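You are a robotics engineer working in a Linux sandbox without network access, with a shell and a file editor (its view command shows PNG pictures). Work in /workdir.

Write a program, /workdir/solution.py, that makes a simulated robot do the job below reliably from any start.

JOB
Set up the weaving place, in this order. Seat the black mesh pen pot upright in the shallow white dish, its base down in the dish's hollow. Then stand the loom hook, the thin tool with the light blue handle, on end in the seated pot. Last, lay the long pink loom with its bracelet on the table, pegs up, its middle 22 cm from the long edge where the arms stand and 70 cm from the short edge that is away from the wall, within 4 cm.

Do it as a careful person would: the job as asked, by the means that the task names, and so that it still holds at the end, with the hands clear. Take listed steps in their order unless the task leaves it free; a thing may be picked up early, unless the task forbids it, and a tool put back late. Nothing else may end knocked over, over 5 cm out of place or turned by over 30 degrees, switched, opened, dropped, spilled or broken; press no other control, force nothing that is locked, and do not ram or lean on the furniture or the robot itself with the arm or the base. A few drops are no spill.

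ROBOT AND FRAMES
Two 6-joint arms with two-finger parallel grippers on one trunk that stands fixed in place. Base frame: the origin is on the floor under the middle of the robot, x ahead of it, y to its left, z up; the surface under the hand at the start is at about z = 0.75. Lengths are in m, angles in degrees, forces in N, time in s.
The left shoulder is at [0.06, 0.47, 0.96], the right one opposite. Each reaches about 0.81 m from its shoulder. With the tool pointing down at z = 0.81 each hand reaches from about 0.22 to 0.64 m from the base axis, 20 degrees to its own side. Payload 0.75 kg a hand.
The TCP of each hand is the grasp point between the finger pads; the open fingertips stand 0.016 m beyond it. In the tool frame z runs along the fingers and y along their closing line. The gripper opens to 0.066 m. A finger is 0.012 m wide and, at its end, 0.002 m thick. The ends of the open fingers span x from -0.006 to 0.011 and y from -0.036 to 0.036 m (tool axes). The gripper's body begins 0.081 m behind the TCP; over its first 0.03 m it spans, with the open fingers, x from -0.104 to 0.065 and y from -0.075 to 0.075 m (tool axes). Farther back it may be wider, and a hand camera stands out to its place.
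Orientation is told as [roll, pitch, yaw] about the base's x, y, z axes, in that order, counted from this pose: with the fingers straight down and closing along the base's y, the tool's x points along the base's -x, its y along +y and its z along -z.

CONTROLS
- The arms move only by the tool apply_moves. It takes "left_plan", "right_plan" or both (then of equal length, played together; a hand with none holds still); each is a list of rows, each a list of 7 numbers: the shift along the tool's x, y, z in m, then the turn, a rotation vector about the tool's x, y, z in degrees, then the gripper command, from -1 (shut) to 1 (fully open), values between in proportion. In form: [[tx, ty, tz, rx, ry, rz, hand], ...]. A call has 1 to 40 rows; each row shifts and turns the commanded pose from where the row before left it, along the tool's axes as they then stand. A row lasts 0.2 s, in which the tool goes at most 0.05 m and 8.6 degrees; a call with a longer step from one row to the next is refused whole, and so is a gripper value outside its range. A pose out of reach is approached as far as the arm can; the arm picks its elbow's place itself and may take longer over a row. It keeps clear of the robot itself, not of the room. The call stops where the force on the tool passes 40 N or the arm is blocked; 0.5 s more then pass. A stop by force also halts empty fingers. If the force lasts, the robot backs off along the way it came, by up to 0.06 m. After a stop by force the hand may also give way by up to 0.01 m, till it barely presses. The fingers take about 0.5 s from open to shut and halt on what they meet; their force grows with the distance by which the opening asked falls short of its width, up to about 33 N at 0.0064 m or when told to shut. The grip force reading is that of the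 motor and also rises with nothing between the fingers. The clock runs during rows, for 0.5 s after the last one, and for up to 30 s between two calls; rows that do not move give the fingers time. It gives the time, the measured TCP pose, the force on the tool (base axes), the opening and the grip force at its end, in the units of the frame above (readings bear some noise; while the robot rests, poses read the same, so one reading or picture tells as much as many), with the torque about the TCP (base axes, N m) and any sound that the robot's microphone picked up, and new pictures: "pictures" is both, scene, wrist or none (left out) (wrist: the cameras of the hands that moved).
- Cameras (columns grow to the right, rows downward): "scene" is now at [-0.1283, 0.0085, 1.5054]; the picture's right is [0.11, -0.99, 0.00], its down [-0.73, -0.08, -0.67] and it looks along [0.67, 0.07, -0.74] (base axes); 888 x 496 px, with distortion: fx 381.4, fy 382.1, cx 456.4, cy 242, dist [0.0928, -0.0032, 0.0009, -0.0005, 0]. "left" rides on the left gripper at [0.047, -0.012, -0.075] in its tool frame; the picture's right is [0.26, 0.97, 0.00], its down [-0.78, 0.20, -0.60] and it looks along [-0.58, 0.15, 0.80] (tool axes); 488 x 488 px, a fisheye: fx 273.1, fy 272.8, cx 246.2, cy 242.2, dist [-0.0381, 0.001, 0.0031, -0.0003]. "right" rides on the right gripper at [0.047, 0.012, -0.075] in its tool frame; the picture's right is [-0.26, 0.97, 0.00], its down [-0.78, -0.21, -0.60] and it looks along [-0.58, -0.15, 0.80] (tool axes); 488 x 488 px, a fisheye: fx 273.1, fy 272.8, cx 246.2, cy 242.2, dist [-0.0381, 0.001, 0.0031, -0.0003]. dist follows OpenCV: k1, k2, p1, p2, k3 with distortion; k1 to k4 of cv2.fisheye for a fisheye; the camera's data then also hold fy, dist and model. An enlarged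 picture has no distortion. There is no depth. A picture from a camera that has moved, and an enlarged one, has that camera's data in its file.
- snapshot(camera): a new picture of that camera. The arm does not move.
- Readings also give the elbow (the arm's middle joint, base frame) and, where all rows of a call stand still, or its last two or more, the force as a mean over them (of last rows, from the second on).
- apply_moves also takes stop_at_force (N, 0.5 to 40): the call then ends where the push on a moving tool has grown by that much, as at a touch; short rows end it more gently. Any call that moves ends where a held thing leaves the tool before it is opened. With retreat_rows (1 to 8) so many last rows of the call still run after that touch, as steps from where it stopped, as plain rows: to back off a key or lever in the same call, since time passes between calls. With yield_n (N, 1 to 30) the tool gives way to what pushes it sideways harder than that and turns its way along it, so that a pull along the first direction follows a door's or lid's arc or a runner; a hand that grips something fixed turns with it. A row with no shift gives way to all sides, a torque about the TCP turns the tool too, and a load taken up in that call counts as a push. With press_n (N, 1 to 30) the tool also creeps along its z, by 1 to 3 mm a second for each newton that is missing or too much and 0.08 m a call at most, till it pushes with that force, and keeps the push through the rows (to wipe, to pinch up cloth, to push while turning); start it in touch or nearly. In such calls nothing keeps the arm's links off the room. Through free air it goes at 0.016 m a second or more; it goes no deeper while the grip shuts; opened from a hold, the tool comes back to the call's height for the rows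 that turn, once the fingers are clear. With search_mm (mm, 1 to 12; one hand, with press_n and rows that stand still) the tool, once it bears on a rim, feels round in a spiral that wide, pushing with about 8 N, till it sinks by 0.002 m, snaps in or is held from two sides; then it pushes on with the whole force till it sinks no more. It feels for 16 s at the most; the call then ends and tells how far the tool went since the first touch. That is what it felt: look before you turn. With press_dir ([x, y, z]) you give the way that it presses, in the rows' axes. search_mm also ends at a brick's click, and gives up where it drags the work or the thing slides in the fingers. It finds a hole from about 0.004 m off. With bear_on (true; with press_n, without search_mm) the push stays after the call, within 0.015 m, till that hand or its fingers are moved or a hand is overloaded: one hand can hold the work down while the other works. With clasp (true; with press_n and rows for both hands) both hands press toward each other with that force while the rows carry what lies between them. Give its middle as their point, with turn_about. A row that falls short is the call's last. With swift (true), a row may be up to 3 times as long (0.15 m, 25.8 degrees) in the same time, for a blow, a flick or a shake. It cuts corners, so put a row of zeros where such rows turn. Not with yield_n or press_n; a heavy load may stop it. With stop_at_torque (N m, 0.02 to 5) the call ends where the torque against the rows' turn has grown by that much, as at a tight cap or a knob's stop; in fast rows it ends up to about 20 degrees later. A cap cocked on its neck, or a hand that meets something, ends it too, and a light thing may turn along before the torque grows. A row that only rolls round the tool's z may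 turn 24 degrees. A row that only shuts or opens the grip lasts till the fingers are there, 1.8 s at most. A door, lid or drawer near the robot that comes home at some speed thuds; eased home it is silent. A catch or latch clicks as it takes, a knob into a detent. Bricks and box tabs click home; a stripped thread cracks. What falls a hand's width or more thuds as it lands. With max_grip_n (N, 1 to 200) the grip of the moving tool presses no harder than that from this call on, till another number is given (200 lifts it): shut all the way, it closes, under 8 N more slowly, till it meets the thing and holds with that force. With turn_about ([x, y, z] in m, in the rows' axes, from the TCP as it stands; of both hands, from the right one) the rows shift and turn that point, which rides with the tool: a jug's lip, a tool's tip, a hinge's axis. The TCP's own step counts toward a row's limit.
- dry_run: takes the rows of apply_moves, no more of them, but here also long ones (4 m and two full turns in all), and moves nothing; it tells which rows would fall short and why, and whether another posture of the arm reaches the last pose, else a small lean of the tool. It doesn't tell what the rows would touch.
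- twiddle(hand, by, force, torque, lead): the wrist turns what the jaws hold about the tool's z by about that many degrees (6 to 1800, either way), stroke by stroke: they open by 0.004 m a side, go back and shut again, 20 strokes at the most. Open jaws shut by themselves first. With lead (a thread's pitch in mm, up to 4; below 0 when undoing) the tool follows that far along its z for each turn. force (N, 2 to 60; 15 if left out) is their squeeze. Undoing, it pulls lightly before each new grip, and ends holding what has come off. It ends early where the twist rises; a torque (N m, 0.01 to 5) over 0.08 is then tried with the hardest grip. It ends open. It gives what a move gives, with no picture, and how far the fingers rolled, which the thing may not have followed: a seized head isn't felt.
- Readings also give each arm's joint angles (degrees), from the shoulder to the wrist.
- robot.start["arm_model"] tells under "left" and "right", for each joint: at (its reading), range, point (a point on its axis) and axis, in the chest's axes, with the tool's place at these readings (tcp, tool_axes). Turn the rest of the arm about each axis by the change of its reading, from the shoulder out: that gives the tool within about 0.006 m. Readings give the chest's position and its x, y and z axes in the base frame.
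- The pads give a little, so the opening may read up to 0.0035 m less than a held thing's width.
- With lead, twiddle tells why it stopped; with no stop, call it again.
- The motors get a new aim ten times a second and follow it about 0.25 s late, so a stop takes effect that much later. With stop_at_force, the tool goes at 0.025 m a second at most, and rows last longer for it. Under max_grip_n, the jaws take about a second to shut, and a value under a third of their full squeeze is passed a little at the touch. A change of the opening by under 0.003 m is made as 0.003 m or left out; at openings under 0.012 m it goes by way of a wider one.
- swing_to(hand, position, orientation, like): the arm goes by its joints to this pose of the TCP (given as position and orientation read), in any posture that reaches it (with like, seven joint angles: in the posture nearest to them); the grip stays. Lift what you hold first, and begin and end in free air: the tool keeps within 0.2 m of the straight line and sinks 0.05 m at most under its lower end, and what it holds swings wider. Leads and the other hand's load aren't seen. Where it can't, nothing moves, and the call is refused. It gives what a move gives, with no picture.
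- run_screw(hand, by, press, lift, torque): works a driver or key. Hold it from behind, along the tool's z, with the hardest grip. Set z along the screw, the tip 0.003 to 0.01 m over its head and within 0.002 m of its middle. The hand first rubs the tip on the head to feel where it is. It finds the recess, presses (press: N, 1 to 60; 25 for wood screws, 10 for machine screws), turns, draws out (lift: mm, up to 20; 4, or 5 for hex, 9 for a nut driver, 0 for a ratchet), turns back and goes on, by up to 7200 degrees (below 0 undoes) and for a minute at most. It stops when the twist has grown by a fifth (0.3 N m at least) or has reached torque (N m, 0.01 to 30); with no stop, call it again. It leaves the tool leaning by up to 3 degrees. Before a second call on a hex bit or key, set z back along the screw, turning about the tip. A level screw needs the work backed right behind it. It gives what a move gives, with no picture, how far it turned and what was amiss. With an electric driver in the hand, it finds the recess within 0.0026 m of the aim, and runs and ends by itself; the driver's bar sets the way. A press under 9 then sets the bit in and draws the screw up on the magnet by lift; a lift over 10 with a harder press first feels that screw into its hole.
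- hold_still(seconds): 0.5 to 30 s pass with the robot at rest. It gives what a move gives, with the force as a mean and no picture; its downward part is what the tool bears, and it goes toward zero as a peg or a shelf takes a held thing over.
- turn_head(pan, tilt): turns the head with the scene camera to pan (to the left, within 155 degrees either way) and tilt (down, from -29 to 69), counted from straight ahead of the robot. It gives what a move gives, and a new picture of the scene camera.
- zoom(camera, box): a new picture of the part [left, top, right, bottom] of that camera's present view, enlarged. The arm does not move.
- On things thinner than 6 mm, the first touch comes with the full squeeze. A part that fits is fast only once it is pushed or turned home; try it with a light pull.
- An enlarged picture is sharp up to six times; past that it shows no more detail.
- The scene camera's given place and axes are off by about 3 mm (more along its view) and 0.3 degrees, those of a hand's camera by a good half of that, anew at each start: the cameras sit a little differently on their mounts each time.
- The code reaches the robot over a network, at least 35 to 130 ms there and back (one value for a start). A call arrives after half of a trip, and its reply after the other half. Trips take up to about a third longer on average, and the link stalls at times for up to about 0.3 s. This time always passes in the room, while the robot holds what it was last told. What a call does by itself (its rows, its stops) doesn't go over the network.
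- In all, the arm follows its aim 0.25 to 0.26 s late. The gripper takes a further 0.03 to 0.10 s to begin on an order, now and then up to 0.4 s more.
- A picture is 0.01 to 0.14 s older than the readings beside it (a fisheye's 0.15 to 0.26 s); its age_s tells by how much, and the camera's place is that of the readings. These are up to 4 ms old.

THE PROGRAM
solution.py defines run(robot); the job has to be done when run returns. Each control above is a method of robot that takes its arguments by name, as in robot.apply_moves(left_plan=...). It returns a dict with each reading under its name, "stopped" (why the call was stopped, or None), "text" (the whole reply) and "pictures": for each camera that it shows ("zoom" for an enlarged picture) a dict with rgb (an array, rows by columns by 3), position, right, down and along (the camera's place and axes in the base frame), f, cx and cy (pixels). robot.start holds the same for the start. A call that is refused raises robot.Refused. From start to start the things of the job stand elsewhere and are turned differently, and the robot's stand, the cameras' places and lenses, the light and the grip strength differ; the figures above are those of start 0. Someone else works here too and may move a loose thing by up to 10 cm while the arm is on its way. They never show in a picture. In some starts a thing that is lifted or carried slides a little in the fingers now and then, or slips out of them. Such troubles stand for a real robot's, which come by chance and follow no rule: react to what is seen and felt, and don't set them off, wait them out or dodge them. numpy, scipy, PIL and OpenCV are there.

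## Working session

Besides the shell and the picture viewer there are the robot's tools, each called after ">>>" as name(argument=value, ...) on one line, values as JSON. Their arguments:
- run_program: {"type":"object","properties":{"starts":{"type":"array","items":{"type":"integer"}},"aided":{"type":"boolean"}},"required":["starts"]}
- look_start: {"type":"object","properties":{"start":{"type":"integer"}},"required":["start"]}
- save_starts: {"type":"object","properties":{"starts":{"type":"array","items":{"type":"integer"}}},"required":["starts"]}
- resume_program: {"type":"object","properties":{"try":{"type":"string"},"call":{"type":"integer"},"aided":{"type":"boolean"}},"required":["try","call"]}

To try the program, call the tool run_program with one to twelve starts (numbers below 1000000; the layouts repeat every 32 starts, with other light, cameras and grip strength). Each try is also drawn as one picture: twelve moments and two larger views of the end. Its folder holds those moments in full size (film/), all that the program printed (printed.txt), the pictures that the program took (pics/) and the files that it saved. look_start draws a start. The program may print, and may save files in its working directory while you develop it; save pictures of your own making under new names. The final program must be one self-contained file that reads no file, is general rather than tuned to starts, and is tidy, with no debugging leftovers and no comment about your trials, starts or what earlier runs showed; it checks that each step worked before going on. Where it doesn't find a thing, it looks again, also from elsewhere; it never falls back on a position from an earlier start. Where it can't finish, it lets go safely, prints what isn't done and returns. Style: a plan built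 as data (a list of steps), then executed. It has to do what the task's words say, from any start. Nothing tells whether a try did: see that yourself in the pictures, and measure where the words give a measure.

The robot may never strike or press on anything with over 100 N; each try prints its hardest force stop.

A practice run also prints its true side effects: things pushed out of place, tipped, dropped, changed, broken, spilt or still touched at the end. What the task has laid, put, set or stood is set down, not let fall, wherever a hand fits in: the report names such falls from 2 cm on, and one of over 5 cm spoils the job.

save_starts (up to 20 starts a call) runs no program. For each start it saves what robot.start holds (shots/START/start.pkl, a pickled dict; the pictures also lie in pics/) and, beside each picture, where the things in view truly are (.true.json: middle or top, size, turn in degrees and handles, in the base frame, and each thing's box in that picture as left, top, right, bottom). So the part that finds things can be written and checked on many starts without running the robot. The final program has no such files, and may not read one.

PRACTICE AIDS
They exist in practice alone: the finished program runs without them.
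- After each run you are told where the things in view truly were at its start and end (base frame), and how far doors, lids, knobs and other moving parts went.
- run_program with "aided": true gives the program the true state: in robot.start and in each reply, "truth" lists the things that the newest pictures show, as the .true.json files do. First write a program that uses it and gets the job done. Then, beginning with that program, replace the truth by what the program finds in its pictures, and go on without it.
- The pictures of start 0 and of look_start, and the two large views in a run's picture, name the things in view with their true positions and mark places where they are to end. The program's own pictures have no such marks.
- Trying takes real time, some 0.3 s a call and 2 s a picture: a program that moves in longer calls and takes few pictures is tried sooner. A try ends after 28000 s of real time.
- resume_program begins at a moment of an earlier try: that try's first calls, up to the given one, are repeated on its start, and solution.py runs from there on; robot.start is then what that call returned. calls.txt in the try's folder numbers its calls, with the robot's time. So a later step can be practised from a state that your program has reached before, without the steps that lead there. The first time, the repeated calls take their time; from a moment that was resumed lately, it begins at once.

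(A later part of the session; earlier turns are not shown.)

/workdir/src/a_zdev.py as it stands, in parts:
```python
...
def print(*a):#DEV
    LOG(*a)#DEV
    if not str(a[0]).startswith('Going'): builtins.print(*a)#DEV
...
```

>>> run_program(starts=[200,201,202,203,204,205,206,207,208,209,210,211])

```text
start 200: the program ran to its end; ended at 176 s after 128 calls; force stops 0; side effects: none; picture: runs/024_start200/film.png
truly, at the start (base frame, m): pen pot middle [0.57, 0.033, 0.799], turned 123.0 degrees; dish top [0.36, 0.025, 0.758], turned -90.0 degrees; loom hook middle [0.336, -0.37, 0.756], turned -116.0 degrees; pot top [0.57, 0.033, 0.754], turned 123.0 degrees; pink peg loom middle [0.37, -0.118, 0.765], turned -27.0 degrees; craft table top [0.58, -0.19, 0.75], turned -90.0 degrees; bead scale middle [0.45, 0.535, 0.759], turned 90.0 degrees; bead scale tare button middle [0.536, 0.59, 0.769], slid to -0.0 (shut 0.0, open 0.002); starburst bracelet middle [0.37, -0.12, 0.774], turned -27.0 degrees; dial middle [0.66, 0.59, 0.798], turned to 0.0 degrees (shut 0.0, open 355.0); clear bead box middle [0.475, -0.295, 0.76], turned -80.0 degrees; blue lid middle [0.535, 0.385, 0.813], turned -90.0 degrees; kitchen timer middle [0.66, 0.59, 0.767], turned 90.0 degrees; bead bowl middle [0.385, 0.36, 0.773], turned -90.0 degrees; tub of blue beads middle [0.535, 0.385, 0.783], turned -90.0 degrees; felt dauber middle [0.465, -0.49, 0.782], turned -90.0 degrees
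truly, at the end (base frame, m): pen pot middle [0.361, 0.024, 0.814], turned 100.0 degrees; dish top [0.361, 0.025, 0.758], turned -91.0 degrees; loom hook middle [0.356, 0.029, 0.828], turned -35.0 degrees; pot top [0.361, 0.025, 0.769], turned 100.0 degrees; pink peg loom middle [0.518, -0.041, 0.765], turned -35.0 degrees; craft table top [0.58, -0.19, 0.75], turned -90.0 degrees; pencil middle [0.33, -0.53, 0.753], turned 180.0 degrees; clay pendant middle [0.388, -0.524, 0.753], turned -30.0 degrees; bead bowl middle [0.385, 0.36, 0.773], turned -90.0 degrees; felt dauber middle [0.465, -0.49, 0.782], turned -90.0 degrees; clay pendant middle [0.37, -0.604, 0.753], turned -130.0 degrees; bead scale middle [0.45, 0.535, 0.759], turned 90.0 degrees; gel pot lid middle [0.375, -0.675, 0.775], turned 90.0 degrees; blue lid middle [0.535, 0.385, 0.813], turned -90.0 degrees; pot of glazing gel middle [0.375, -0.675, 0.763], turned 90.0 degrees; tub of blue beads middle [0.535, 0.385, 0.783], turned -90.0 degrees
truly, parts that move: bead scale tare button slides from 0 (shut) to 2 (open) mm: -0 at the start, -0 to -0 on the way, -0 at the end; dial turns from 0 (shut) to 355 (open) degrees: 0 at the start, 0 to 0 on the way, 0 at the end; count key slides from 0 (shut) to 2 (open) mm: -0 at the start, -0 to -0 on the way, -0 at the end; clear key slides from 0 (shut) to 2 (open) mm: -0 at the start, -0 to -0 on the way, -0 at the end; ink pad lid turns from 0 (shut) to 180 (open) degrees: 180 at the start, 180 to 180 on the way, 180 at the end
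Going to seat the pen pot in the dish.
Going to stand the loom hook in the pot.
Going to lay the loom in its place.

start 201: the program ran to its end; ended at 241 s after 177 calls; force stops 0; side effects: none; picture: runs/024_start201/film.png
truly, at the start (base frame, m): pen pot middle [0.565, -0.083, 0.799], turned 63.0 degrees; dish top [0.36, 0.025, 0.758], turned -90.0 degrees; loom hook middle [0.34, -0.352, 0.756], turned -90.0 degrees; pot top [0.565, -0.083, 0.754], turned 63.0 degrees; pink peg loom middle [0.37, -0.118, 0.765], turned -27.0 degrees; craft table top [0.58, -0.19, 0.75], turned -90.0 degrees; count key middle [0.434, 0.148, 0.78], slid to -0.0 (shut 0.0, open 0.002); rubber band middle [0.354, 0.102, 0.751]; rubber band middle [0.325, 0.102, 0.751]; rubber band middle [0.354, 0.124, 0.751]; rubber band middle [0.328, 0.124, 0.751]; clear key middle [0.436, 0.18, 0.78], slid to -0.0 (shut 0.0, open 0.002); bead dish middle [0.36, 0.025, 0.762], turned -90.0 degrees; rubber band middle [0.353, 0.146, 0.751]; rubber band middle [0.326, 0.147, 0.751]; band counter middle [0.42, 0.16, 0.764], turned 90.0 degrees
truly, at the end (base frame, m): pen pot middle [0.36, 0.025, 0.814], turned 80.0 degrees; dish top [0.36, 0.025, 0.758], turned -90.0 degrees; loom hook middle [0.355, 0.028, 0.828], turned -34.0 degrees; pot top [0.362, 0.027, 0.769], turned 80.0 degrees; pink peg loom middle [0.517, -0.046, 0.765], turned -43.0 degrees; craft table top [0.58, -0.19, 0.75], turned -90.0 degrees; pencil middle [0.33, -0.53, 0.753], turned 180.0 degrees; clay pendant middle [0.388, -0.524, 0.753], turned -30.0 degrees; bead bowl middle [0.385, 0.36, 0.773], turned -90.0 degrees; felt dauber middle [0.465, -0.49, 0.782], turned -90.0 degrees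; clay pendant middle [0.37, -0.604, 0.753], turned -130.0 degrees; bead scale middle [0.45, 0.535, 0.759], turned 90.0 degrees; gel pot lid middle [0.375, -0.675, 0.775], turned 90.0 degrees; blue lid middle [0.535, 0.385, 0.813], turned -90.0 degrees; pot of glazing gel middle [0.375, -0.675, 0.763], turned 90.0 degrees; tub of blue beads middle [0.535, 0.385, 0.783], turned -90.0 degrees
truly, parts that move: count key slides from 0 (shut) to 2 (open) mm: -0 at the start, -0 to -0 on the way, -0 at the end; clear key slides from 0 (shut) to 2 (open) mm: -0 at the start, -0 to -0 on the way, -0 at the end; ink pad lid turns from 0 (shut) to 180 (open) degrees: 180 at the start, 180 to 180 on the way, 180 at the end; bead box lid turns from 0 (shut) to 186 (open) degrees: 186 at the start, 186 to 186 on the way, 186 at the end
Going to seat the pen pot in the dish.
Going to stand the loom hook in the pot.
Going to lay the loom in its place.
Trouble: the right arm stopped: stopped in row 7 (right hand): the held thing left the tool; the commanded pose is now the measured one
Going to lay the loom in its place.
Trouble: the right arm stopped: stopped in row 5 (right hand): the held thing left the tool; the commanded pose is now the measured one
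Going to lay the loom in its place.
Trouble: the right arm stopped: stopped in row 11 (right hand): the held thing left the tool; the commanded pose is now the measured one

start 202: the program ran to its end; ended at 180 s after 128 calls; force stops 0; side effects: none; picture: runs/024_start202/film.png
truly, at the start (base frame, m): pen pot middle [0.59, 0.043, 0.799], turned -63.0 degrees; dish top [0.41, 0.025, 0.758], turned -90.0 degrees; loom hook middle [0.39, -0.352, 0.756], turned -90.0 degrees; pot top [0.59, 0.043, 0.754], turned -63.0 degrees; pink peg loom middle [0.42, -0.118, 0.765], turned -27.0 degrees; craft table top [0.63, -0.19, 0.75], turned -90.0 degrees; starburst bracelet middle [0.42, -0.12, 0.774], turned -27.0 degrees; bead scale middle [0.5, 0.535, 0.759], turned 90.0 degrees; bead dish middle [0.41, 0.025, 0.762], turned -90.0 degrees; bead scale tare button middle [0.586, 0.59, 0.769], slid to -0.0 (shut 0.0, open 0.002); clear bead box middle [0.525, -0.295, 0.76], turned -80.0 degrees; rubber band middle [0.375, 0.102, 0.751]; rubber band middle [0.404, 0.102, 0.751]; rubber band middle [0.378, 0.124, 0.751]; rubber band middle [0.404, 0.124, 0.751]; rubber band middle [0.376, 0.147, 0.751]
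truly, at the end (base frame, m): pen pot middle [0.41, 0.025, 0.814], turned -77.0 degrees; dish top [0.41, 0.025, 0.758], turned -90.0 degrees; loom hook middle [0.406, 0.031, 0.828], turned -41.0 degrees; pot top [0.413, 0.025, 0.769], turned -77.0 degrees; pink peg loom middle [0.568, -0.044, 0.765], turned -39.0 degrees; craft table top [0.63, -0.19, 0.75], turned -90.0 degrees; pencil middle [0.38, -0.53, 0.753], turned 180.0 degrees; clay pendant middle [0.438, -0.524, 0.753], turned -30.0 degrees; bead bowl middle [0.435, 0.36, 0.773], turned -90.0 degrees; clay pendant middle [0.42, -0.604, 0.753], turned -130.0 degrees; felt dauber middle [0.515, -0.49, 0.782], turned -90.0 degrees; gel pot lid middle [0.425, -0.675, 0.775], turned 90.0 degrees; bead scale middle [0.5, 0.535, 0.759], turned 90.0 degrees; pot of glazing gel middle [0.425, -0.675, 0.763], turned 90.0 degrees; blue lid middle [0.585, 0.385, 0.813], turned -90.0 degrees; rubber band middle [0.377, 0.217, 0.751]
truly, parts that move: bead scale tare button slides from 0 (shut) to 2 (open) mm: -0 at the start, -0 to -0 on the way, -0 at the end; count key slides from 0 (shut) to 2 (open) mm: -0 at the start, -0 to -0 on the way, -0 at the end; clear key slides from 0 (shut) to 2 (open) mm: -0 at the start, -0 to -0 on the way, -0 at the end; ink pad lid turns from 0 (shut) to 180 (open) degrees: 180 at the start, 180 to 180 on the way, 180 at the end
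Going to seat the pen pot in the dish.
Going to stand the loom hook in the pot.
Going to lay the loom in its place.

start 203: the program ran to its end; ended at 368 s after 248 calls; force stops 0; side effects: none; picture: runs/024_start203/film.png
truly, at the start (base frame, m): pen pot middle [0.62, 0.084, 0.799], turned 83.0 degrees; dish top [0.36, 0.025, 0.758], turned -90.0 degrees; loom hook middle [0.34, -0.352, 0.756], turned -90.0 degrees; pink peg loom middle [0.37, -0.118, 0.765], turned -27.0 degrees; craft table top [0.58, -0.19, 0.75], turned -90.0 degrees; loom band middle [0.423, -0.253, 0.765], turned -106.0 degrees; loom band middle [0.421, -0.256, 0.764], turned -101.0 degrees; letter bead middle [0.418, -0.228, 0.762], turned -87.0 degrees; letter bead middle [0.402, -0.238, 0.762], turned 97.0 degrees; letter bead middle [0.403, -0.23, 0.762], turned -88.0 degrees; loom band middle [0.407, -0.25, 0.761], turned -86.0 degrees; letter bead middle [0.414, -0.21, 0.762], turned -169.0 degrees; loom band middle [0.414, -0.25, 0.761], turned -93.0 degrees; letter bead middle [0.422, -0.208, 0.762], turned 10.0 degrees; letter bead middle [0.398, -0.215, 0.761], turned 116.0 degrees; letter bead middle [0.404, -0.211, 0.761], turned -65.0 degrees
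truly, at the end (base frame, m): pen pot middle [0.363, 0.02, 0.814], turned 65.0 degrees; dish top [0.364, 0.02, 0.758], turned -90.0 degrees; loom hook middle [0.36, 0.026, 0.828], turned -47.0 degrees; pot top [0.365, 0.021, 0.769], turned 65.0 degrees; pink peg loom middle [0.52, -0.043, 0.765], turned -38.0 degrees; craft table top [0.58, -0.19, 0.75], turned -90.0 degrees; pencil middle [0.33, -0.53, 0.753], turned 180.0 degrees; bead bowl middle [0.385, 0.36, 0.773], turned -90.0 degrees; clay pendant middle [0.388, -0.524, 0.753], turned -30.0 degrees; felt dauber middle [0.465, -0.49, 0.782], turned -90.0 degrees; clay pendant middle [0.37, -0.604, 0.753], turned -130.0 degrees; bead scale middle [0.45, 0.535, 0.759], turned 90.0 degrees; blue lid middle [0.535, 0.385, 0.813], turned -90.0 degrees; gel pot lid middle [0.375, -0.675, 0.775], turned 90.0 degrees; pot of glazing gel middle [0.375, -0.675, 0.763], turned 90.0 degrees; tub of blue beads middle [0.535, 0.385, 0.783], turned -90.0 degrees
truly, parts that move: clear key slides from 0 (shut) to 2 (open) mm: -0 at the start, -0 to -0 on the way, -0 at the end; count key slides from 0 (shut) to 2 (open) mm: -0 at the start, -0 to -0 on the way, -0 at the end; ink pad lid turns from 0 (shut) to 180 (open) degrees: 180 at the start, 180 to 180 on the way, 180 at the end
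Going to seat the pen pot in the dish.
Going to seat the pen pot in the dish.
Going to stand the loom hook in the pot.
Trouble: the hook does not hang in the fingers as it should
Going to stand the loom hook in the pot.
Trouble: the hook does not hang in the fingers as it should
Going to stand the loom hook in the pot.
Going to lay the loom in its place.

start 204: the program ran to its end; ended at 216 s after 149 calls; force stops 0; side effects: none; picture: runs/024_start204/film.png
truly, at the start (base frame, m): pen pot middle [0.575, 0.064, 0.799], turned 167.0 degrees; dish top [0.31, 0.025, 0.758], turned -90.0 degrees; loom hook middle [0.29, -0.352, 0.756], turned -90.0 degrees; pot top [0.575, 0.064, 0.754], turned 167.0 degrees; pink peg loom middle [0.32, -0.118, 0.765], turned -27.0 degrees; craft table top [0.53, -0.19, 0.75], turned -90.0 degrees; starburst bracelet middle [0.32, -0.12, 0.774], turned -27.0 degrees; count key middle [0.384, 0.148, 0.78], slid to -0.0 (shut 0.0, open 0.002); clear key middle [0.386, 0.18, 0.78], slid to -0.0 (shut 0.0, open 0.002); band counter middle [0.37, 0.16, 0.764], turned 90.0 degrees; letter bead middle [0.348, -0.215, 0.761], turned 116.0 degrees; letter bead middle [0.354, -0.211, 0.761], turned -65.0 degrees; letter bead middle [0.364, -0.21, 0.762], turned -169.0 degrees; letter bead middle [0.35, -0.223, 0.761], turned -83.0 degrees; letter bead middle [0.358, -0.218, 0.761], turned -2.0 degrees; letter bead middle [0.372, -0.208, 0.762], turned 10.0 degrees
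truly, at the end (base frame, m): pen pot middle [0.31, 0.026, 0.814], turned 145.0 degrees; dish top [0.31, 0.026, 0.758], turned -89.0 degrees; loom hook middle [0.305, 0.029, 0.828], turned -27.0 degrees; pot top [0.31, 0.026, 0.769], turned 145.0 degrees; pink peg loom middle [0.466, -0.033, 0.765], turned -33.0 degrees; craft table top [0.53, -0.19, 0.75], turned -90.0 degrees; pencil middle [0.28, -0.53, 0.753], turned 180.0 degrees; felt dauber middle [0.415, -0.49, 0.782], turned -90.0 degrees; clay pendant middle [0.338, -0.524, 0.753], turned -30.0 degrees; bead bowl middle [0.335, 0.36, 0.773], turned -90.0 degrees; blue lid middle [0.485, 0.385, 0.813], turned -90.0 degrees; bead scale middle [0.4, 0.535, 0.759], turned 90.0 degrees; clay pendant middle [0.32, -0.604, 0.753], turned -130.0 degrees; gel pot lid middle [0.325, -0.675, 0.775], turned 90.0 degrees; tub of blue beads middle [0.485, 0.385, 0.783], turned -90.0 degrees; red lid middle [0.49, 0.3, 0.813], turned -90.0 degrees
truly, parts that move: count key slides from 0 (shut) to 2 (open) mm: -0 at the start, -0 to -0 on the way, -0 at the end; clear key slides from 0 (shut) to 2 (open) mm: -0 at the start, -0 to -0 on the way, -0 at the end; ink pad lid turns from 0 (shut) to 180 (open) degrees: 180 at the start, 180 to 180 on the way, 180 at the end
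Going to seat the pen pot in the dish.
Going to stand the loom hook in the pot.
Going to lay the loom in its place.
Trouble: the right arm stopped: stopped in row 6 (right hand): the held thing left the tool; the commanded pose is now the measured one
Going to lay the loom in its place.

start 205: the program ran to its end; ended at 179 s after 126 calls; force stops 0; side effects: none; picture: runs/024_start205/film.png
truly, at the start (base frame, m): pen pot middle [0.618, 0.103, 0.799], turned 172.0 degrees; dish top [0.36, 0.025, 0.758], turned -90.0 degrees; loom hook middle [0.34, -0.352, 0.756], turned -90.0 degrees; pot top [0.618, 0.103, 0.754], turned 172.0 degrees; pink peg loom middle [0.37, -0.118, 0.765], turned -27.0 degrees; craft table top [0.58, -0.19, 0.75], turned -90.0 degrees; count key middle [0.434, 0.148, 0.78], slid to -0.0 (shut 0.0, open 0.002); clear key middle [0.436, 0.18, 0.78], slid to -0.0 (shut 0.0, open 0.002); starburst bracelet middle [0.37, -0.12, 0.774], turned -27.0 degrees; rubber band middle [0.326, 0.147, 0.751]; rubber band middle [0.328, 0.171, 0.751]; rubber band middle [0.353, 0.146, 0.751]; rubber band middle [0.353, 0.169, 0.751]; rubber band middle [0.328, 0.124, 0.751]; rubber band middle [0.325, 0.195, 0.751]; band counter middle [0.42, 0.16, 0.764], turned 90.0 degrees
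truly, at the end (base frame, m): pen pot middle [0.36, 0.025, 0.814], turned 148.0 degrees; dish top [0.36, 0.025, 0.758], turned -90.0 degrees; loom hook middle [0.355, 0.029, 0.828], turned -44.0 degrees; pot top [0.361, 0.025, 0.769], turned 148.0 degrees; pink peg loom middle [0.518, -0.048, 0.765], turned -37.0 degrees; craft table top [0.58, -0.19, 0.75], turned -90.0 degrees; pencil middle [0.33, -0.53, 0.753], turned 180.0 degrees; clay pendant middle [0.388, -0.524, 0.753], turned -30.0 degrees; bead bowl middle [0.385, 0.36, 0.773], turned -90.0 degrees; felt dauber middle [0.465, -0.49, 0.782], turned -90.0 degrees; clay pendant middle [0.37, -0.604, 0.753], turned -130.0 degrees; bead scale middle [0.45, 0.535, 0.759], turned 90.0 degrees; gel pot lid middle [0.375, -0.675, 0.775], turned 90.0 degrees; blue lid middle [0.535, 0.385, 0.813], turned -90.0 degrees; pot of glazing gel middle [0.375, -0.675, 0.763], turned 90.0 degrees; tub of blue beads middle [0.535, 0.385, 0.783], turned -90.0 degrees
truly, parts that move: count key slides from 0 (shut) to 2 (open) mm: -0 at the start, -0 to -0 on the way, -0 at the end; clear key slides from 0 (shut) to 2 (open) mm: -0 at the start, -0 to -0 on the way, -0 at the end; ink pad lid turns from 0 (shut) to 180 (open) degrees: 180 at the start, 180 to 180 on the way, 180 at the end
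Going to seat the pen pot in the dish.
Going to stand the loom hook in the pot.
Going to lay the loom in its place.

start 206: the program ran to its end; ended at 176 s after 124 calls; force stops 0; side effects: none; picture: runs/024_start206/film.png
truly, at the start (base frame, m): pen pot middle [0.485, -0.086, 0.799], turned 40.0 degrees; dish top [0.31, 0.025, 0.758], turned -90.0 degrees; loom hook middle [0.271, -0.356, 0.756], turned -97.0 degrees; pot top [0.485, -0.086, 0.754], turned 40.0 degrees; pink peg loom middle [0.32, -0.118, 0.765], turned -27.0 degrees; craft table top [0.53, -0.19, 0.75], turned -90.0 degrees; letter bead middle [0.39, -0.327, 0.755], turned -26.0 degrees; letter bead middle [0.38, -0.329, 0.755], turned 137.0 degrees; letter bead middle [0.397, -0.371, 0.755], turned 38.0 degrees; letter bead middle [0.388, -0.374, 0.755], turned 55.0 degrees; letter bead middle [0.378, -0.375, 0.755], turned 179.0 degrees; rubber band middle [0.386, -0.348, 0.753]; rubber band middle [0.417, -0.346, 0.753]; letter bead middle [0.391, -0.393, 0.755], turned -96.0 degrees; rubber band middle [0.412, -0.313, 0.753]; clear bead box middle [0.425, -0.295, 0.76], turned -80.0 degrees
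truly, at the end (base frame, m): pen pot middle [0.31, 0.025, 0.814], turned 69.0 degrees; dish top [0.31, 0.025, 0.758], turned -91.0 degrees; loom hook middle [0.304, 0.027, 0.828], turned -31.0 degrees; pot top [0.31, 0.025, 0.769], turned 69.0 degrees; pink peg loom middle [0.467, -0.043, 0.765], turned -39.0 degrees; craft table top [0.53, -0.19, 0.75], turned -90.0 degrees; pencil middle [0.28, -0.53, 0.753], turned 180.0 degrees; felt dauber middle [0.415, -0.49, 0.782], turned -90.0 degrees; clay pendant middle [0.338, -0.524, 0.753], turned -30.0 degrees; bead bowl middle [0.335, 0.36, 0.773], turned -90.0 degrees; bead scale middle [0.4, 0.535, 0.759], turned 90.0 degrees; blue lid middle [0.485, 0.385, 0.813], turned -90.0 degrees; clay pendant middle [0.32, -0.604, 0.753], turned -130.0 degrees; gel pot lid middle [0.325, -0.675, 0.775], turned 90.0 degrees; tub of blue beads middle [0.485, 0.385, 0.783], turned -90.0 degrees; red lid middle [0.49, 0.3, 0.813], turned -90.0 degrees
truly, parts that move: ink pad lid turns from 0 (shut) to 180 (open) degrees: 180 at the start, 180 to 180 on the way, 180 at the end; bead box lid turns from 0 (shut) to 186 (open) degrees: 186 at the start, 186 to 186 on the way, 186 at the end; count key slides from 0 (shut) to 2 (open) mm: -0 at the start, -0 to -0 on the way, -0 at the end; clear key slides from 0 (shut) to 2 (open) mm: -0 at the start, -0 to -0 on the way, -0 at the end; press lever turns from 0 (shut) to 62 (open) degrees: -0 at the start, -0 to -0 on the way, -0 at the end
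Going to seat the pen pot in the dish.
Going to stand the loom hook in the pot.
Going to lay the loom in its place.

start 207: the program ran to its end; ended at 182 s after 127 calls; force stops 0; side effects: none; picture: runs/024_start207/film.png
truly, at the start (base frame, m): pen pot middle [0.594, -0.017, 0.799], turned 16.0 degrees; dish top [0.36, 0.025, 0.758], turned -90.0 degrees; loom hook middle [0.336, -0.37, 0.756], turned 81.0 degrees; pot top [0.594, -0.017, 0.754], turned 16.0 degrees; pink peg loom middle [0.37, -0.118, 0.765], turned -27.0 degrees; craft table top [0.58, -0.19, 0.75], turned -90.0 degrees; count key middle [0.434, 0.148, 0.78], slid to -0.0 (shut 0.0, open 0.002); clear key middle [0.436, 0.18, 0.78], slid to -0.0 (shut 0.0, open 0.002); rubber band middle [0.328, 0.124, 0.751]; rubber band middle [0.325, 0.102, 0.751]; rubber band middle [0.354, 0.124, 0.751]; rubber band middle [0.354, 0.102, 0.751]; band counter middle [0.42, 0.16, 0.764], turned 90.0 degrees; rubber band middle [0.353, 0.145, 0.751]; rubber band middle [0.326, 0.147, 0.751]; rubber band middle [0.353, 0.169, 0.751]
truly, at the end (base frame, m): pen pot middle [0.361, 0.026, 0.814], turned 39.0 degrees; dish top [0.361, 0.026, 0.758], turned -90.0 degrees; loom hook middle [0.354, 0.02, 0.828], turned -3.0 degrees; pot top [0.361, 0.027, 0.769], turned 39.0 degrees; pink peg loom middle [0.518, -0.044, 0.765], turned -39.0 degrees; craft table top [0.58, -0.19, 0.75], turned -90.0 degrees; pencil middle [0.33, -0.53, 0.753], turned 180.0 degrees; clay pendant middle [0.388, -0.524, 0.753], turned -30.0 degrees; bead bowl middle [0.385, 0.36, 0.773], turned -90.0 degrees; felt dauber middle [0.465, -0.49, 0.782], turned -90.0 degrees; clay pendant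 middle [0.37, -0.604, 0.753], turned -130.0 degrees; bead scale middle [0.45, 0.535, 0.759], turned 90.0 degrees; gel pot lid middle [0.375, -0.675, 0.775], turned 90.0 degrees; blue lid middle [0.535, 0.385, 0.813], turned -90.0 degrees; pot of glazing gel middle [0.375, -0.675, 0.763], turned 90.0 degrees; tub of blue beads middle [0.535, 0.385, 0.783], turned -90.0 degrees
truly, parts that move: count key slides from 0 (shut) to 2 (open) mm: -0 at the start, -0 to -0 on the way, -0 at the end; clear key slides from 0 (shut) to 2 (open) mm: -0 at the start, -0 to -0 on the way, -0 at the end; ink pad lid turns from 0 (shut) to 180 (open) degrees: 180 at the start, 180 to 180 on the way, 180 at the end; bead box lid turns from 0 (shut) to 186 (open) degrees: 186 at the start, 186 to 186 on the way, 186 at the end
Going to seat the pen pot in the dish.
Going to stand the loom hook in the pot.
Going to lay the loom in its place.

start 208: the program ran to its end; ended at 177 s after 126 calls; force stops 0; side effects: none; picture: runs/024_start208/film.png
truly, at the start (base frame, m): pen pot middle [0.545, -0.009, 0.799], turned -62.0 degrees; dish top [0.36, 0.025, 0.758], turned -90.0 degrees; loom hook middle [0.335, -0.358, 0.756], turned 104.0 degrees; pot top [0.545, -0.009, 0.754], turned -62.0 degrees; pink peg loom middle [0.37, -0.118, 0.765], turned -27.0 degrees; craft table top [0.58, -0.19, 0.75], turned -90.0 degrees; starburst bracelet middle [0.37, -0.12, 0.774], turned -27.0 degrees; bead scale middle [0.45, 0.535, 0.759], turned 90.0 degrees; bead scale tare button middle [0.536, 0.59, 0.769], slid to -0.0 (shut 0.0, open 0.002); bead dish middle [0.36, 0.025, 0.762], turned -90.0 degrees; clear bead box middle [0.475, -0.295, 0.76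], turned -80.0 degrees; dial middle [0.66, 0.59, 0.798], turned to 0.0 degrees (shut 0.0, open 355.0); rubber band middle [0.325, 0.102, 0.751]; rubber band middle [0.354, 0.102, 0.751]; blue lid middle [0.535, 0.385, 0.813], turned -90.0 degrees; kitchen timer middle [0.66, 0.59, 0.767], turned 90.0 degrees
truly, at the end (base frame, m): pen pot middle [0.361, 0.026, 0.814], turned -44.0 degrees; dish top [0.361, 0.026, 0.758], turned -90.0 degrees; loom hook middle [0.356, 0.028, 0.828], turned -43.0 degrees; pot top [0.361, 0.028, 0.769], turned -44.0 degrees; pink peg loom middle [0.514, -0.042, 0.765], turned -40.0 degrees; craft table top [0.58, -0.19, 0.75], turned -90.0 degrees; pencil middle [0.33, -0.53, 0.753], turned 180.0 degrees; clay pendant middle [0.388, -0.524, 0.753], turned -30.0 degrees; bead bowl middle [0.385, 0.36, 0.773], turned -90.0 degrees; felt dauber middle [0.465, -0.49, 0.782], turned -90.0 degrees; clay pendant middle [0.37, -0.604, 0.753], turned -130.0 degrees; bead scale middle [0.45, 0.535, 0.759], turned 90.0 degrees; gel pot lid middle [0.375, -0.675, 0.775], turned 90.0 degrees; blue lid middle [0.535, 0.385, 0.813], turned -90.0 degrees; pot of glazing gel middle [0.375, -0.675, 0.763], turned 90.0 degrees; tub of blue beads middle [0.535, 0.385, 0.783], turned -90.0 degrees
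truly, parts that move: bead scale tare button slides from 0 (shut) to 2 (open) mm: -0 at the start, -0 to -0 on the way, -0 at the end; dial turns from 0 (shut) to 355 (open) degrees: 0 at the start, 0 to 0 on the way, 0 at the end; ink pad lid turns from 0 (shut) to 180 (open) degrees: 180 at the start, 180 to 180 on the way, 180 at the end; bead box lid turns from 0 (shut) to 186 (open) degrees: 186 at the start, 186 to 186 on the way, 186 at the end; count key slides from 0 (shut) to 2 (open) mm: -0 at the start, -0 to -0 on the way, -0 at the end; clear key slides from 0 (shut) to 2 (open) mm: -0 at the start, -0 to -0 on the way, -0 at the end
Going to seat the pen pot in the dish.
Going to stand the loom hook in the pot.
Going to lay the loom in its place.

start 209: the program ran to its end; ended at 197 s after 141 calls; force stops 0; side effects: none; picture: runs/024_start209/film.png
truly, at the start (base frame, m): pen pot middle [0.487, -0.068, 0.799], turned -11.0 degrees; dish top [0.31, -0.025, 0.758], turned -90.0 degrees; loom hook middle [0.29, -0.402, 0.756], turned -90.0 degrees; pot top [0.487, -0.068, 0.754], turned -11.0 degrees; pink peg loom middle [0.32, -0.168, 0.765], turned -27.0 degrees; craft table top [0.53, -0.24, 0.75], turned -90.0 degrees; bead dish middle [0.31, -0.025, 0.762], turned -90.0 degrees; count key middle [0.384, 0.098, 0.78], slid to -0.0 (shut 0.0, open 0.002); rubber band middle [0.275, 0.052, 0.751]; rubber band middle [0.304, 0.052, 0.751]; rubber band middle [0.278, 0.074, 0.751]; starburst bracelet middle [0.32, -0.17, 0.774], turned -27.0 degrees; rubber band middle [0.304, 0.074, 0.751]; clear key middle [0.386, 0.13, 0.78], slid to -0.0 (shut 0.0, open 0.002); rubber band middle [0.276, 0.097, 0.751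]; rubber band middle [0.303, 0.095, 0.751]
truly, at the end (base frame, m): pen pot middle [0.311, -0.025, 0.814], turned 11.0 degrees; dish top [0.311, -0.025, 0.758], turned -90.0 degrees; loom hook middle [0.307, -0.03, 0.828], turned 24.0 degrees; pot top [0.312, -0.025, 0.769], turned 11.0 degrees; pink peg loom middle [0.468, -0.095, 0.765], turned -40.0 degrees; craft table top [0.53, -0.24, 0.75], turned -90.0 degrees; bead scale middle [0.4, 0.485, 0.759], turned 90.0 degrees; felt dauber middle [0.415, -0.54, 0.782], turned -90.0 degrees; pencil middle [0.28, -0.58, 0.753], turned 180.0 degrees; clay pendant middle [0.338, -0.574, 0.753], turned -30.0 degrees; bead bowl middle [0.335, 0.31, 0.773], turned -90.0 degrees; blue lid middle [0.485, 0.335, 0.813], turned -90.0 degrees; loom band middle [0.363, -0.31, 0.761], turned -88.0 degrees; loom band middle [0.371, -0.306, 0.764], turned -101.0 degrees; loom band middle [0.373, -0.303, 0.765], turned -106.0 degrees; loom band middle [0.357, -0.3, 0.761], turned -86.0 degrees
truly, parts that move: count key slides from 0 (shut) to 2 (open) mm: -0 at the start, -0 to -0 on the way, -0 at the end; clear key slides from 0 (shut) to 2 (open) mm: -0 at the start, -0 to -0 on the way, -0 at the end; ink pad lid turns from 0 (shut) to 180 (open) degrees: 180 at the start, 180 to 180 on the way, 180 at the end; bead scale tare button slides from 0 (shut) to 2 (open) mm: -0 at the start, -0 to -0 on the way, -0 at the end
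Going to seat the pen pot in the dish.
Trouble: the pot is no longer where it was
Going to seat the pen pot in the dish.
Going to stand the loom hook in the pot.
Going to lay the loom in its place.

start 210: the program ran to its end; ended at 184 s after 125 calls; force stops 0; side effects: none; picture: runs/024_start210/film.png
truly, at the start (base frame, m): pen pot middle [0.541, 0.07, 0.799], turned -159.0 degrees; dish top [0.36, 0.025, 0.758], turned -90.0 degrees; loom hook middle [0.34, -0.352, 0.756], turned -90.0 degrees; pot top [0.541, 0.07, 0.754], turned -159.0 degrees; pink peg loom middle [0.37, -0.118, 0.765], turned -27.0 degrees; craft table top [0.58, -0.19, 0.75], turned -90.0 degrees; count key middle [0.434, 0.148, 0.78], slid to -0.0 (shut 0.0, open 0.002); clear key middle [0.436, 0.18, 0.78], slid to -0.0 (shut 0.0, open 0.002); rubber band middle [0.328, 0.124, 0.751]; rubber band middle [0.354, 0.124, 0.751]; rubber band middle [0.325, 0.102, 0.751]; rubber band middle [0.354, 0.102, 0.751]; rubber band middle [0.326, 0.147, 0.751]; rubber band middle [0.353, 0.145, 0.751]; band counter middle [0.42, 0.16, 0.764], turned 90.0 degrees; rubber band middle [0.353, 0.169, 0.751]
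truly, at the end (base frame, m): pen pot middle [0.362, 0.023, 0.814], turned -179.0 degrees; dish top [0.362, 0.023, 0.758], turned -90.0 degrees; loom hook middle [0.361, 0.031, 0.828], turned -55.0 degrees; pot top [0.361, 0.022, 0.769], turned -179.0 degrees; pink peg loom middle [0.52, -0.036, 0.765], turned -34.0 degrees; craft table top [0.58, -0.19, 0.75], turned -90.0 degrees; pencil middle [0.33, -0.53, 0.753], turned 180.0 degrees; clay pendant middle [0.388, -0.524, 0.753], turned -30.0 degrees; bead bowl middle [0.385, 0.36, 0.773], turned -90.0 degrees; felt dauber middle [0.465, -0.49, 0.782], turned -90.0 degrees; clay pendant middle [0.37, -0.604, 0.753], turned -130.0 degrees; bead scale middle [0.45, 0.535, 0.759], turned 90.0 degrees; blue lid middle [0.535, 0.385, 0.813], turned -90.0 degrees; gel pot lid middle [0.375, -0.675, 0.775], turned 90.0 degrees; pot of glazing gel middle [0.375, -0.675, 0.763], turned 90.0 degrees; tub of blue beads middle [0.535, 0.385, 0.783], turned -90.0 degrees
truly, parts that move: count key slides from 0 (shut) to 2 (open) mm: -0 at the start, -0 to -0 on the way, -0 at the end; clear key slides from 0 (shut) to 2 (open) mm: -0 at the start, -0 to -0 on the way, -0 at the end; ink pad lid turns from 0 (shut) to 180 (open) degrees: 180 at the start, 180 to 180 on the way, 180 at the end
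Going to seat the pen pot in the dish.
Going to stand the loom hook in the pot.
Going to lay the loom in its place.

start 211: the program ran to its end; ended at 201 s after 143 calls; force stops 0; side effects: none; picture: runs/024_start211/film.png
truly, at the start (base frame, m): pen pot middle [0.495, -0.021, 0.799], turned 17.0 degrees; dish top [0.31, 0.025, 0.758], turned -90.0 degrees; loom hook middle [0.29, -0.352, 0.756], turned -90.0 degrees; pot top [0.495, -0.021, 0.754], turned 17.0 degrees; pink peg loom middle [0.32, -0.118, 0.765], turned -27.0 degrees; craft table top [0.53, -0.19, 0.75], turned -90.0 degrees; count key middle [0.384, 0.148, 0.78], slid to -0.0 (shut 0.0, open 0.002); clear key middle [0.386, 0.18, 0.78], slid to -0.0 (shut 0.0, open 0.002); band counter middle [0.37, 0.16, 0.764], turned 90.0 degrees; bead dish middle [0.31, 0.025, 0.762], turned -90.0 degrees; rubber band middle [0.304, 0.102, 0.751]; rubber band middle [0.304, 0.124, 0.751]; rubber band middle [0.275, 0.102, 0.751]; rubber band middle [0.303, 0.145, 0.751]; rubber band middle [0.278, 0.124, 0.751]; rubber band middle [0.276, 0.147, 0.751]
truly, at the end (base frame, m): pen pot middle [0.31, 0.027, 0.814], turned -7.0 degrees; dish top [0.31, 0.027, 0.758], turned -89.0 degrees; loom hook middle [0.309, 0.031, 0.828], turned -45.0 degrees; pot top [0.309, 0.026, 0.769], turned -7.0 degrees; pink peg loom middle [0.466, -0.042, 0.765], turned -41.0 degrees; craft table top [0.53, -0.19, 0.75], turned -90.0 degrees; pencil middle [0.28, -0.53, 0.753], turned 180.0 degrees; felt dauber middle [0.415, -0.49, 0.782], turned -90.0 degrees; clay pendant middle [0.338, -0.524, 0.753], turned -30.0 degrees; bead bowl middle [0.335, 0.36, 0.773], turned -90.0 degrees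; bead scale middle [0.4, 0.535, 0.759], turned 90.0 degrees; blue lid middle [0.485, 0.385, 0.813], turned -90.0 degrees; clay pendant middle [0.32, -0.604, 0.753], turned -130.0 degrees; gel pot lid middle [0.325, -0.675, 0.775], turned 90.0 degrees; tub of blue beads middle [0.485, 0.385, 0.783], turned -90.0 degrees; press lever middle [0.592, -0.62, 0.94], turned to -0.0 degrees (shut 0.0, open 62.0)
truly, parts that move: count key slides from 0 (shut) to 2 (open) mm: -0 at the start, -0 to -0 on the way, -0 at the end; clear key slides from 0 (shut) to 2 (open) mm: -0 at the start, -0 to -0 on the way, -0 at the end; ink pad lid turns from 0 (shut) to 180 (open) degrees: 180 at the start, 180 to 180 on the way, 180 at the end; press lever turns from 0 (shut) to 62 (open) degrees: -0 at the start, -0 to -0 on the way, -0 at the end
Going to seat the pen pot in the dish.
Trouble: the pot is no longer where it was
Going to seat the pen pot in the dish.
Going to stand the loom hook in the pot.
Going to lay the loom in its place.
```

```bash
cd /workdir && python - <<'EOF'
import glob,re
for f in sorted(glob.glob('runs/0[12]*_start*/log.txt')):
    L=open(f).read().split('\n')
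    for i,l in enumerate(L):
        if 'loom over goal' in l:
            z=float(re.search(r'\[([^\]]*)\]',l).group(1).split()[2])
            if z>=6:
                print(f)
                for k in range(i-5,i+5): print('   ',L[k][:150])
EOF
for s in 201 204; do echo == $s; grep -n "left the tool" -B6 runs/024_start$s/calls.txt | cut -c1-260 | head -50; done; head -c 1500 runs/024_start201/calls.txt
```

```text
runs/012_start4/log.txt
       closed 0.046 23.0
       move 133.2 right [ 0.387 -0.126  0.774] [ 16.7  -7.5 -20.2] err [-0.8 -0.1 -0.4] [-0.2  0.2 -0.1] open 0.046
       move 134.8 right [ 0.387 -0.126  0.799] [ 16.7  -7.5 -20.2] err [-1.3 -0.3 -2.6] [-0.6  0.1  0.1] open 0.046
       move 138.0 right [ 0.521 -0.036  0.799] [ 17.2  -5.6 -14.6] err [-1.5 -1.4 -3.3] [-0.5  0.1  0.3] open 0.046
       look right True [5.178 4.232 0.86 ] [ 1.38  -1.373  2.126]
       TRUTH loom over goal est-true [10.9  6.3  9. ] tilt 1 yaw -37.0 [0.77, 0.802]
       move 140.6 right [ 0.521 -0.036  0.782] [ 16.8  -6.5 -15.8] err [-0.1  0.5  0.5] [0.2 0.2 0.2] open 0.046
       move 142.2 right [ 0.521 -0.036  0.77 ] [ 16.8  -6.5 -15.8] err [1.4 1.6 4.5] [0.5 0.1 0.2] open 0.046
       TRUTH loom down est-true [9.9 3.3 0. ] tilt 0 yaw -36.0 [0.75, 0.78]
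       move 145.8 right [ 0.511 -0.05   0.829] [ 16.8  -6.5 -15.8] err [-1.5  1.   0.4] [ 0.2  0.  -0.2] open 0.066
runs/015_start25/log.txt
       closed 0.046 24.4
       move 257.7 right [ 0.433 -0.131  0.771] [ 23.4  -6.8 -26. ] err [ 0.1 -0.5 -1.6] [-0.3 -0.1 -0.5] open 0.046
       move 259.2 right [ 0.433 -0.131  0.798] [ 23.4  -6.8 -26. ] err [-0.2 -1.3 -5.4] [-0.6  0.  -0. ] open 0.046
       move 262.6 right [ 0.566 -0.047  0.798] [ 24.7  -2.  -15.3] err [-1.7 -1.7 -3.9] [-0.6 -0.1  0. ] open 0.046
       look right True [ -1.686 -15.86   -0.523] [-2.716  0.251  5.07 ]
       TRUTH loom over goal est-true [ 8.2  2.3 11. ] tilt 1 yaw -36.0 [0.767, 0.801]
       move 265.2 right [ 0.566 -0.047  0.779] [ 25.1   0.1 -13.2] err [-0.2  0.5 -1.9] [-0.   0.2 -0. ] open 0.046
       move 266.6 right [ 0.566 -0.047  0.767] [ 25.1   0.1 -13.2] err [2.3 2.9 9.2] [ 1.  -0.1  0.2] open 0.046
       TRUTH loom down est-true [ 1.2 -0.7  0. ] tilt 0 yaw -39.0 [0.75, 0.78]
       move 270.1 right [ 0.553 -0.066  0.824] [ 25.1   0.1 -13.2] err [0.  0.5 1.2] [0.  0.2 0.1] open 0.066
runs/016_start16/log.txt
       closed 0.046 33.3
       move 156.5 right [ 0.387 -0.125  0.777] [ 14.3  -5.6 -15.9] err [-0.7 -1.2 -1.6] [-0.1 -0.  -0.2] open 0.046
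       move 158.1 right [ 0.387 -0.125  0.799] [ 14.3  -5.6 -15.9] err [-0.3 -0.9 -3.6] [-0.6 -0.1 -0. ] open 0.046
       move 161.9 right [ 0.519 -0.047  0.799] [15.1 -1.8 -2.4] err [-1.2  1.  -1.4] [-0.7 -0.   0.2] open 0.038
       look right True [2.886 1.615 2.595] [ 0.581 -0.848 -2.032]
       TRUTH loom over goal est-true [ 9.2  1.6 19. ] tilt 1 yaw -44.0 [0.758, 0.794]
       move 164.7 right [ 0.519 -0.047  0.785] [14.9 -2.3 -3.1] err [-0.5  1.6  1. ] [ 0.  -0.2  0.2] open 0.038
       move 166.3 right [ 0.519 -0.047  0.773] [14.9 -2.3 -3.1] err [ 2.9  3.6 12.9] [ 1.2 -0.3  0.1] open 0.038
       TRUTH loom down est-true [ 4.2 -0.4  0. ] tilt 0 yaw -43.0 [0.75, 0.78]
       move 171.3 right [ 0.51  -0.056  0.843] [14.9 -2.3 -3.1] err [-1.1 -2.8 -2. ] [-0.5 -0.1 -0.4] open 0.062
runs/016_start18/log.txt
       closed 0.046 32.5
       move 186.8 right [ 0.379 -0.124  0.779] [ 16.6  -2.6 -16.1] err [0.  0.5 0.3] [-0.2  0.1  0.1] open 0.046
       move 188.1 right [ 0.379 -0.124  0.799] [ 16.6  -2.6 -16.1] err [-1.3 -1.5 -2.5] [-0.3  0.1 -0.2] open 0.046
       move 191.5 right [ 0.515 -0.033  0.799] [ 16.9  -1.3 -12.1] err [-1.6 -0.7 -2.5] [-0.2  0.1  0.2] open 0.038
       look right True [-7.098 -0.544  7.096] [-2.211 -0.755  1.197]
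       TRUTH loom over goal est-true [ 5.3 12.9 27. ] tilt 7 yaw -35.0 [0.75, 0.785]
       move 194.1 right [ 0.515 -0.033  0.787] [ 16.9   0.  -10.5] err [ 0.4 -0.3  2.3] [ 0.2  0.1 -0.3] open 0.038
       move 195.6 right [ 0.515 -0.033  0.775] [ 16.9   0.  -10.5] err [ 4.   4.  13.6] [ 1.1 -0.  -0.1] open 0.038
       TRUTH loom down est-true [ 0.3 10.9  0. ] tilt 0 yaw -36.0 [0.75, 0.78]
       move 199.2 right [ 0.506 -0.046  0.836] [ 16.9   0.  -10.5] err [-0.5 -0.1 -0.4] [0.2 0.1 0.2] open 0.062
runs/016_start24/log.txt
       closed 0.046 32.4
       move 154.7 right [ 0.379 -0.123  0.77 ] [ 12.6  -3.  -16.7] err [-1.   0.3 -1.4] [-0.1 -0.   0.1] open 0.046
       move 156.4 right [ 0.379 -0.123  0.799] [ 12.6  -3.  -16.7] err [-1.6 -0.9 -4.3] [-0.7 -0.1 -0.3] open 0.046
       move 159.6 right [ 0.512 -0.045  0.799] [13.2  0.6 -4.6] err [-1.7 -1.  -2.6] [-0.4 -0.1 -0. ] open 0.046
       look right True [2.546 9.569 3.013] [-1.536 -3.796  1.542]
       TRUTH loom over goal est-true [2.  7.7 6. ] tilt 1 yaw -43.0 [0.773, 0.805]
       move 162.3 right [ 0.512 -0.045  0.778] [13.1  1.1 -4. ] err [-0.4 -1.4 -2. ] [-0.3 -0.3 -0.1] open 0.046
       move 163.7 right [ 0.512 -0.045  0.766] [13.1  1.1 -4. ] err [2.1 0.9 6.3] [ 0.3 -0.2 -0.2] open 0.046
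       TRUTH loom down est-true [-4.   3.7  0. ] tilt 0 yaw -43.0 [0.75, 0.78]
       move 167.3 right [ 0.503 -0.056  0.827] [13.1  1.1 -4. ] err [-2.3 -0.6  1.7] [-0.6 -0.   0.2] open 0.066
runs/023_start121/log.txt
       closed 0.046 26.1
       move 277.5 right [ 0.437 -0.128  0.771] [ 24.4  -8.2 -27.1] err [ 0.8 -0.1  1. ] [ 0.1  0.1 -0.2] open 0.046
       move 279.1 right [ 0.437 -0.128  0.798] [ 24.4  -8.2 -27.1] err [-0.2 -0.4 -2.5] [-0.4  0.1 -0. ] open 0.046
       move 282.3 right [ 0.563 -0.041  0.798] [ 26.   -2.7 -15.6] err [-2.5 -0.5 -3.9] [-0.5  0.2  0.1] open 0.046
       look right True [ 2.838 -9.246  1.781] [-2.703 -0.36   4.979]
       TRUTH loom over goal est-true [ 6.5  9.5 11. ] tilt 2 yaw -36.0 [0.766, 0.802]
       move 285.0 right [ 0.563 -0.041  0.779] [ 26.5  -0.9 -14. ] err [-1.5 -0.  -2. ] [-0.2 -0.2 -0.1] open 0.046
       move 286.4 right [ 0.563 -0.041  0.767] [ 26.5  -0.9 -14. ] err [0.7 1.8 7.8] [ 0.6 -0.3 -0.1] open 0.046
       TRUTH loom down est-true [0.5 7.5 0. ] tilt 0 yaw -38.0 [0.75, 0.78]
       move 289.9 right [ 0.547 -0.061  0.824] [ 26.5  -0.9 -14. ] err [ 1.  -0.5  1.2] [-0.1 -0.1 -0.4] open 0.066
== 201
== 204
1 1.8 s swing_to
2 3.3 s swing_to
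3 4.4 s turn_head
4 5.5 s hold_still
5 5.5 s snapshot
6 5.6 s zoom
7 5.7 s zoom
8 5.8 s zoom
9 5.9 s zoom
10 7.2 s zoom
11 14.5 s apply_moves
12 15.3 s apply_moves
13 17.9 s apply_moves
14 18.6 s apply_moves
15 19.4 s zoom
16 21.9 s apply_moves
17 22.7 s apply_moves
18 23.4 s zoom
19 25.5 s apply_moves
20 27.1 s apply_moves
21 28.5 s apply_moves
22 30.0 s apply_moves
23 32.8 s apply_moves
24 33.6 s apply_moves
25 34.3 s zoom
26 37.5 s apply_moves
27 41.2 s apply_moves
28 42.0 s apply_moves
29 42.7 s zoom
30 46.1 s apply_moves
31 46.8 s apply_moves
32 47.5 s zoom
33 50.1 s apply_moves
34 51.4 s apply_moves
35 52.6 s apply_moves
36 54.2 s apply_moves
37 55.9 s apply_moves
38 56.7 s swing_to
39 58.3 s apply_moves
40 60.1 s swing_to
41 61.2 s turn_head
42 62.3 s hold_still
43 62.3 s snapshot
44 62.4 s zoom
45 62.5 s zoom
46 62.6 s zoom
47 62.7 s zoom
48 64.1 s zoom
49 64.5 s zoom
50 69.6 s apply_moves
51 70.4 s apply_moves
52 75.4 s apply_moves
53 76.2 s apply_moves
54 78.9 s apply_moves
55 79.7 s apply_moves
56 81.8 s apply_moves
57 82.6 s apply_moves
58 84.5 s apply_moves
59 86.0 s apply_moves
60 87.4 s apply_moves
61 88.6 s apply_moves
62 89.7 s apply_moves
63 90.9 s apply_moves
64 92.5 s apply_moves
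65 93.8 s apply_moves
66 96.0 s apply_moves
67 100.6 s apply_moves
68 103.4 s apply_moves
69 105.2 s apply_moves
70 105.9 s apply_moves
71 106.5 s zoom
72 106.9 s zoom
73 108.6 s apply_moves
74 109.3 s apply_moves
75 110.0 s zoom
76 112.0 s apply_
```

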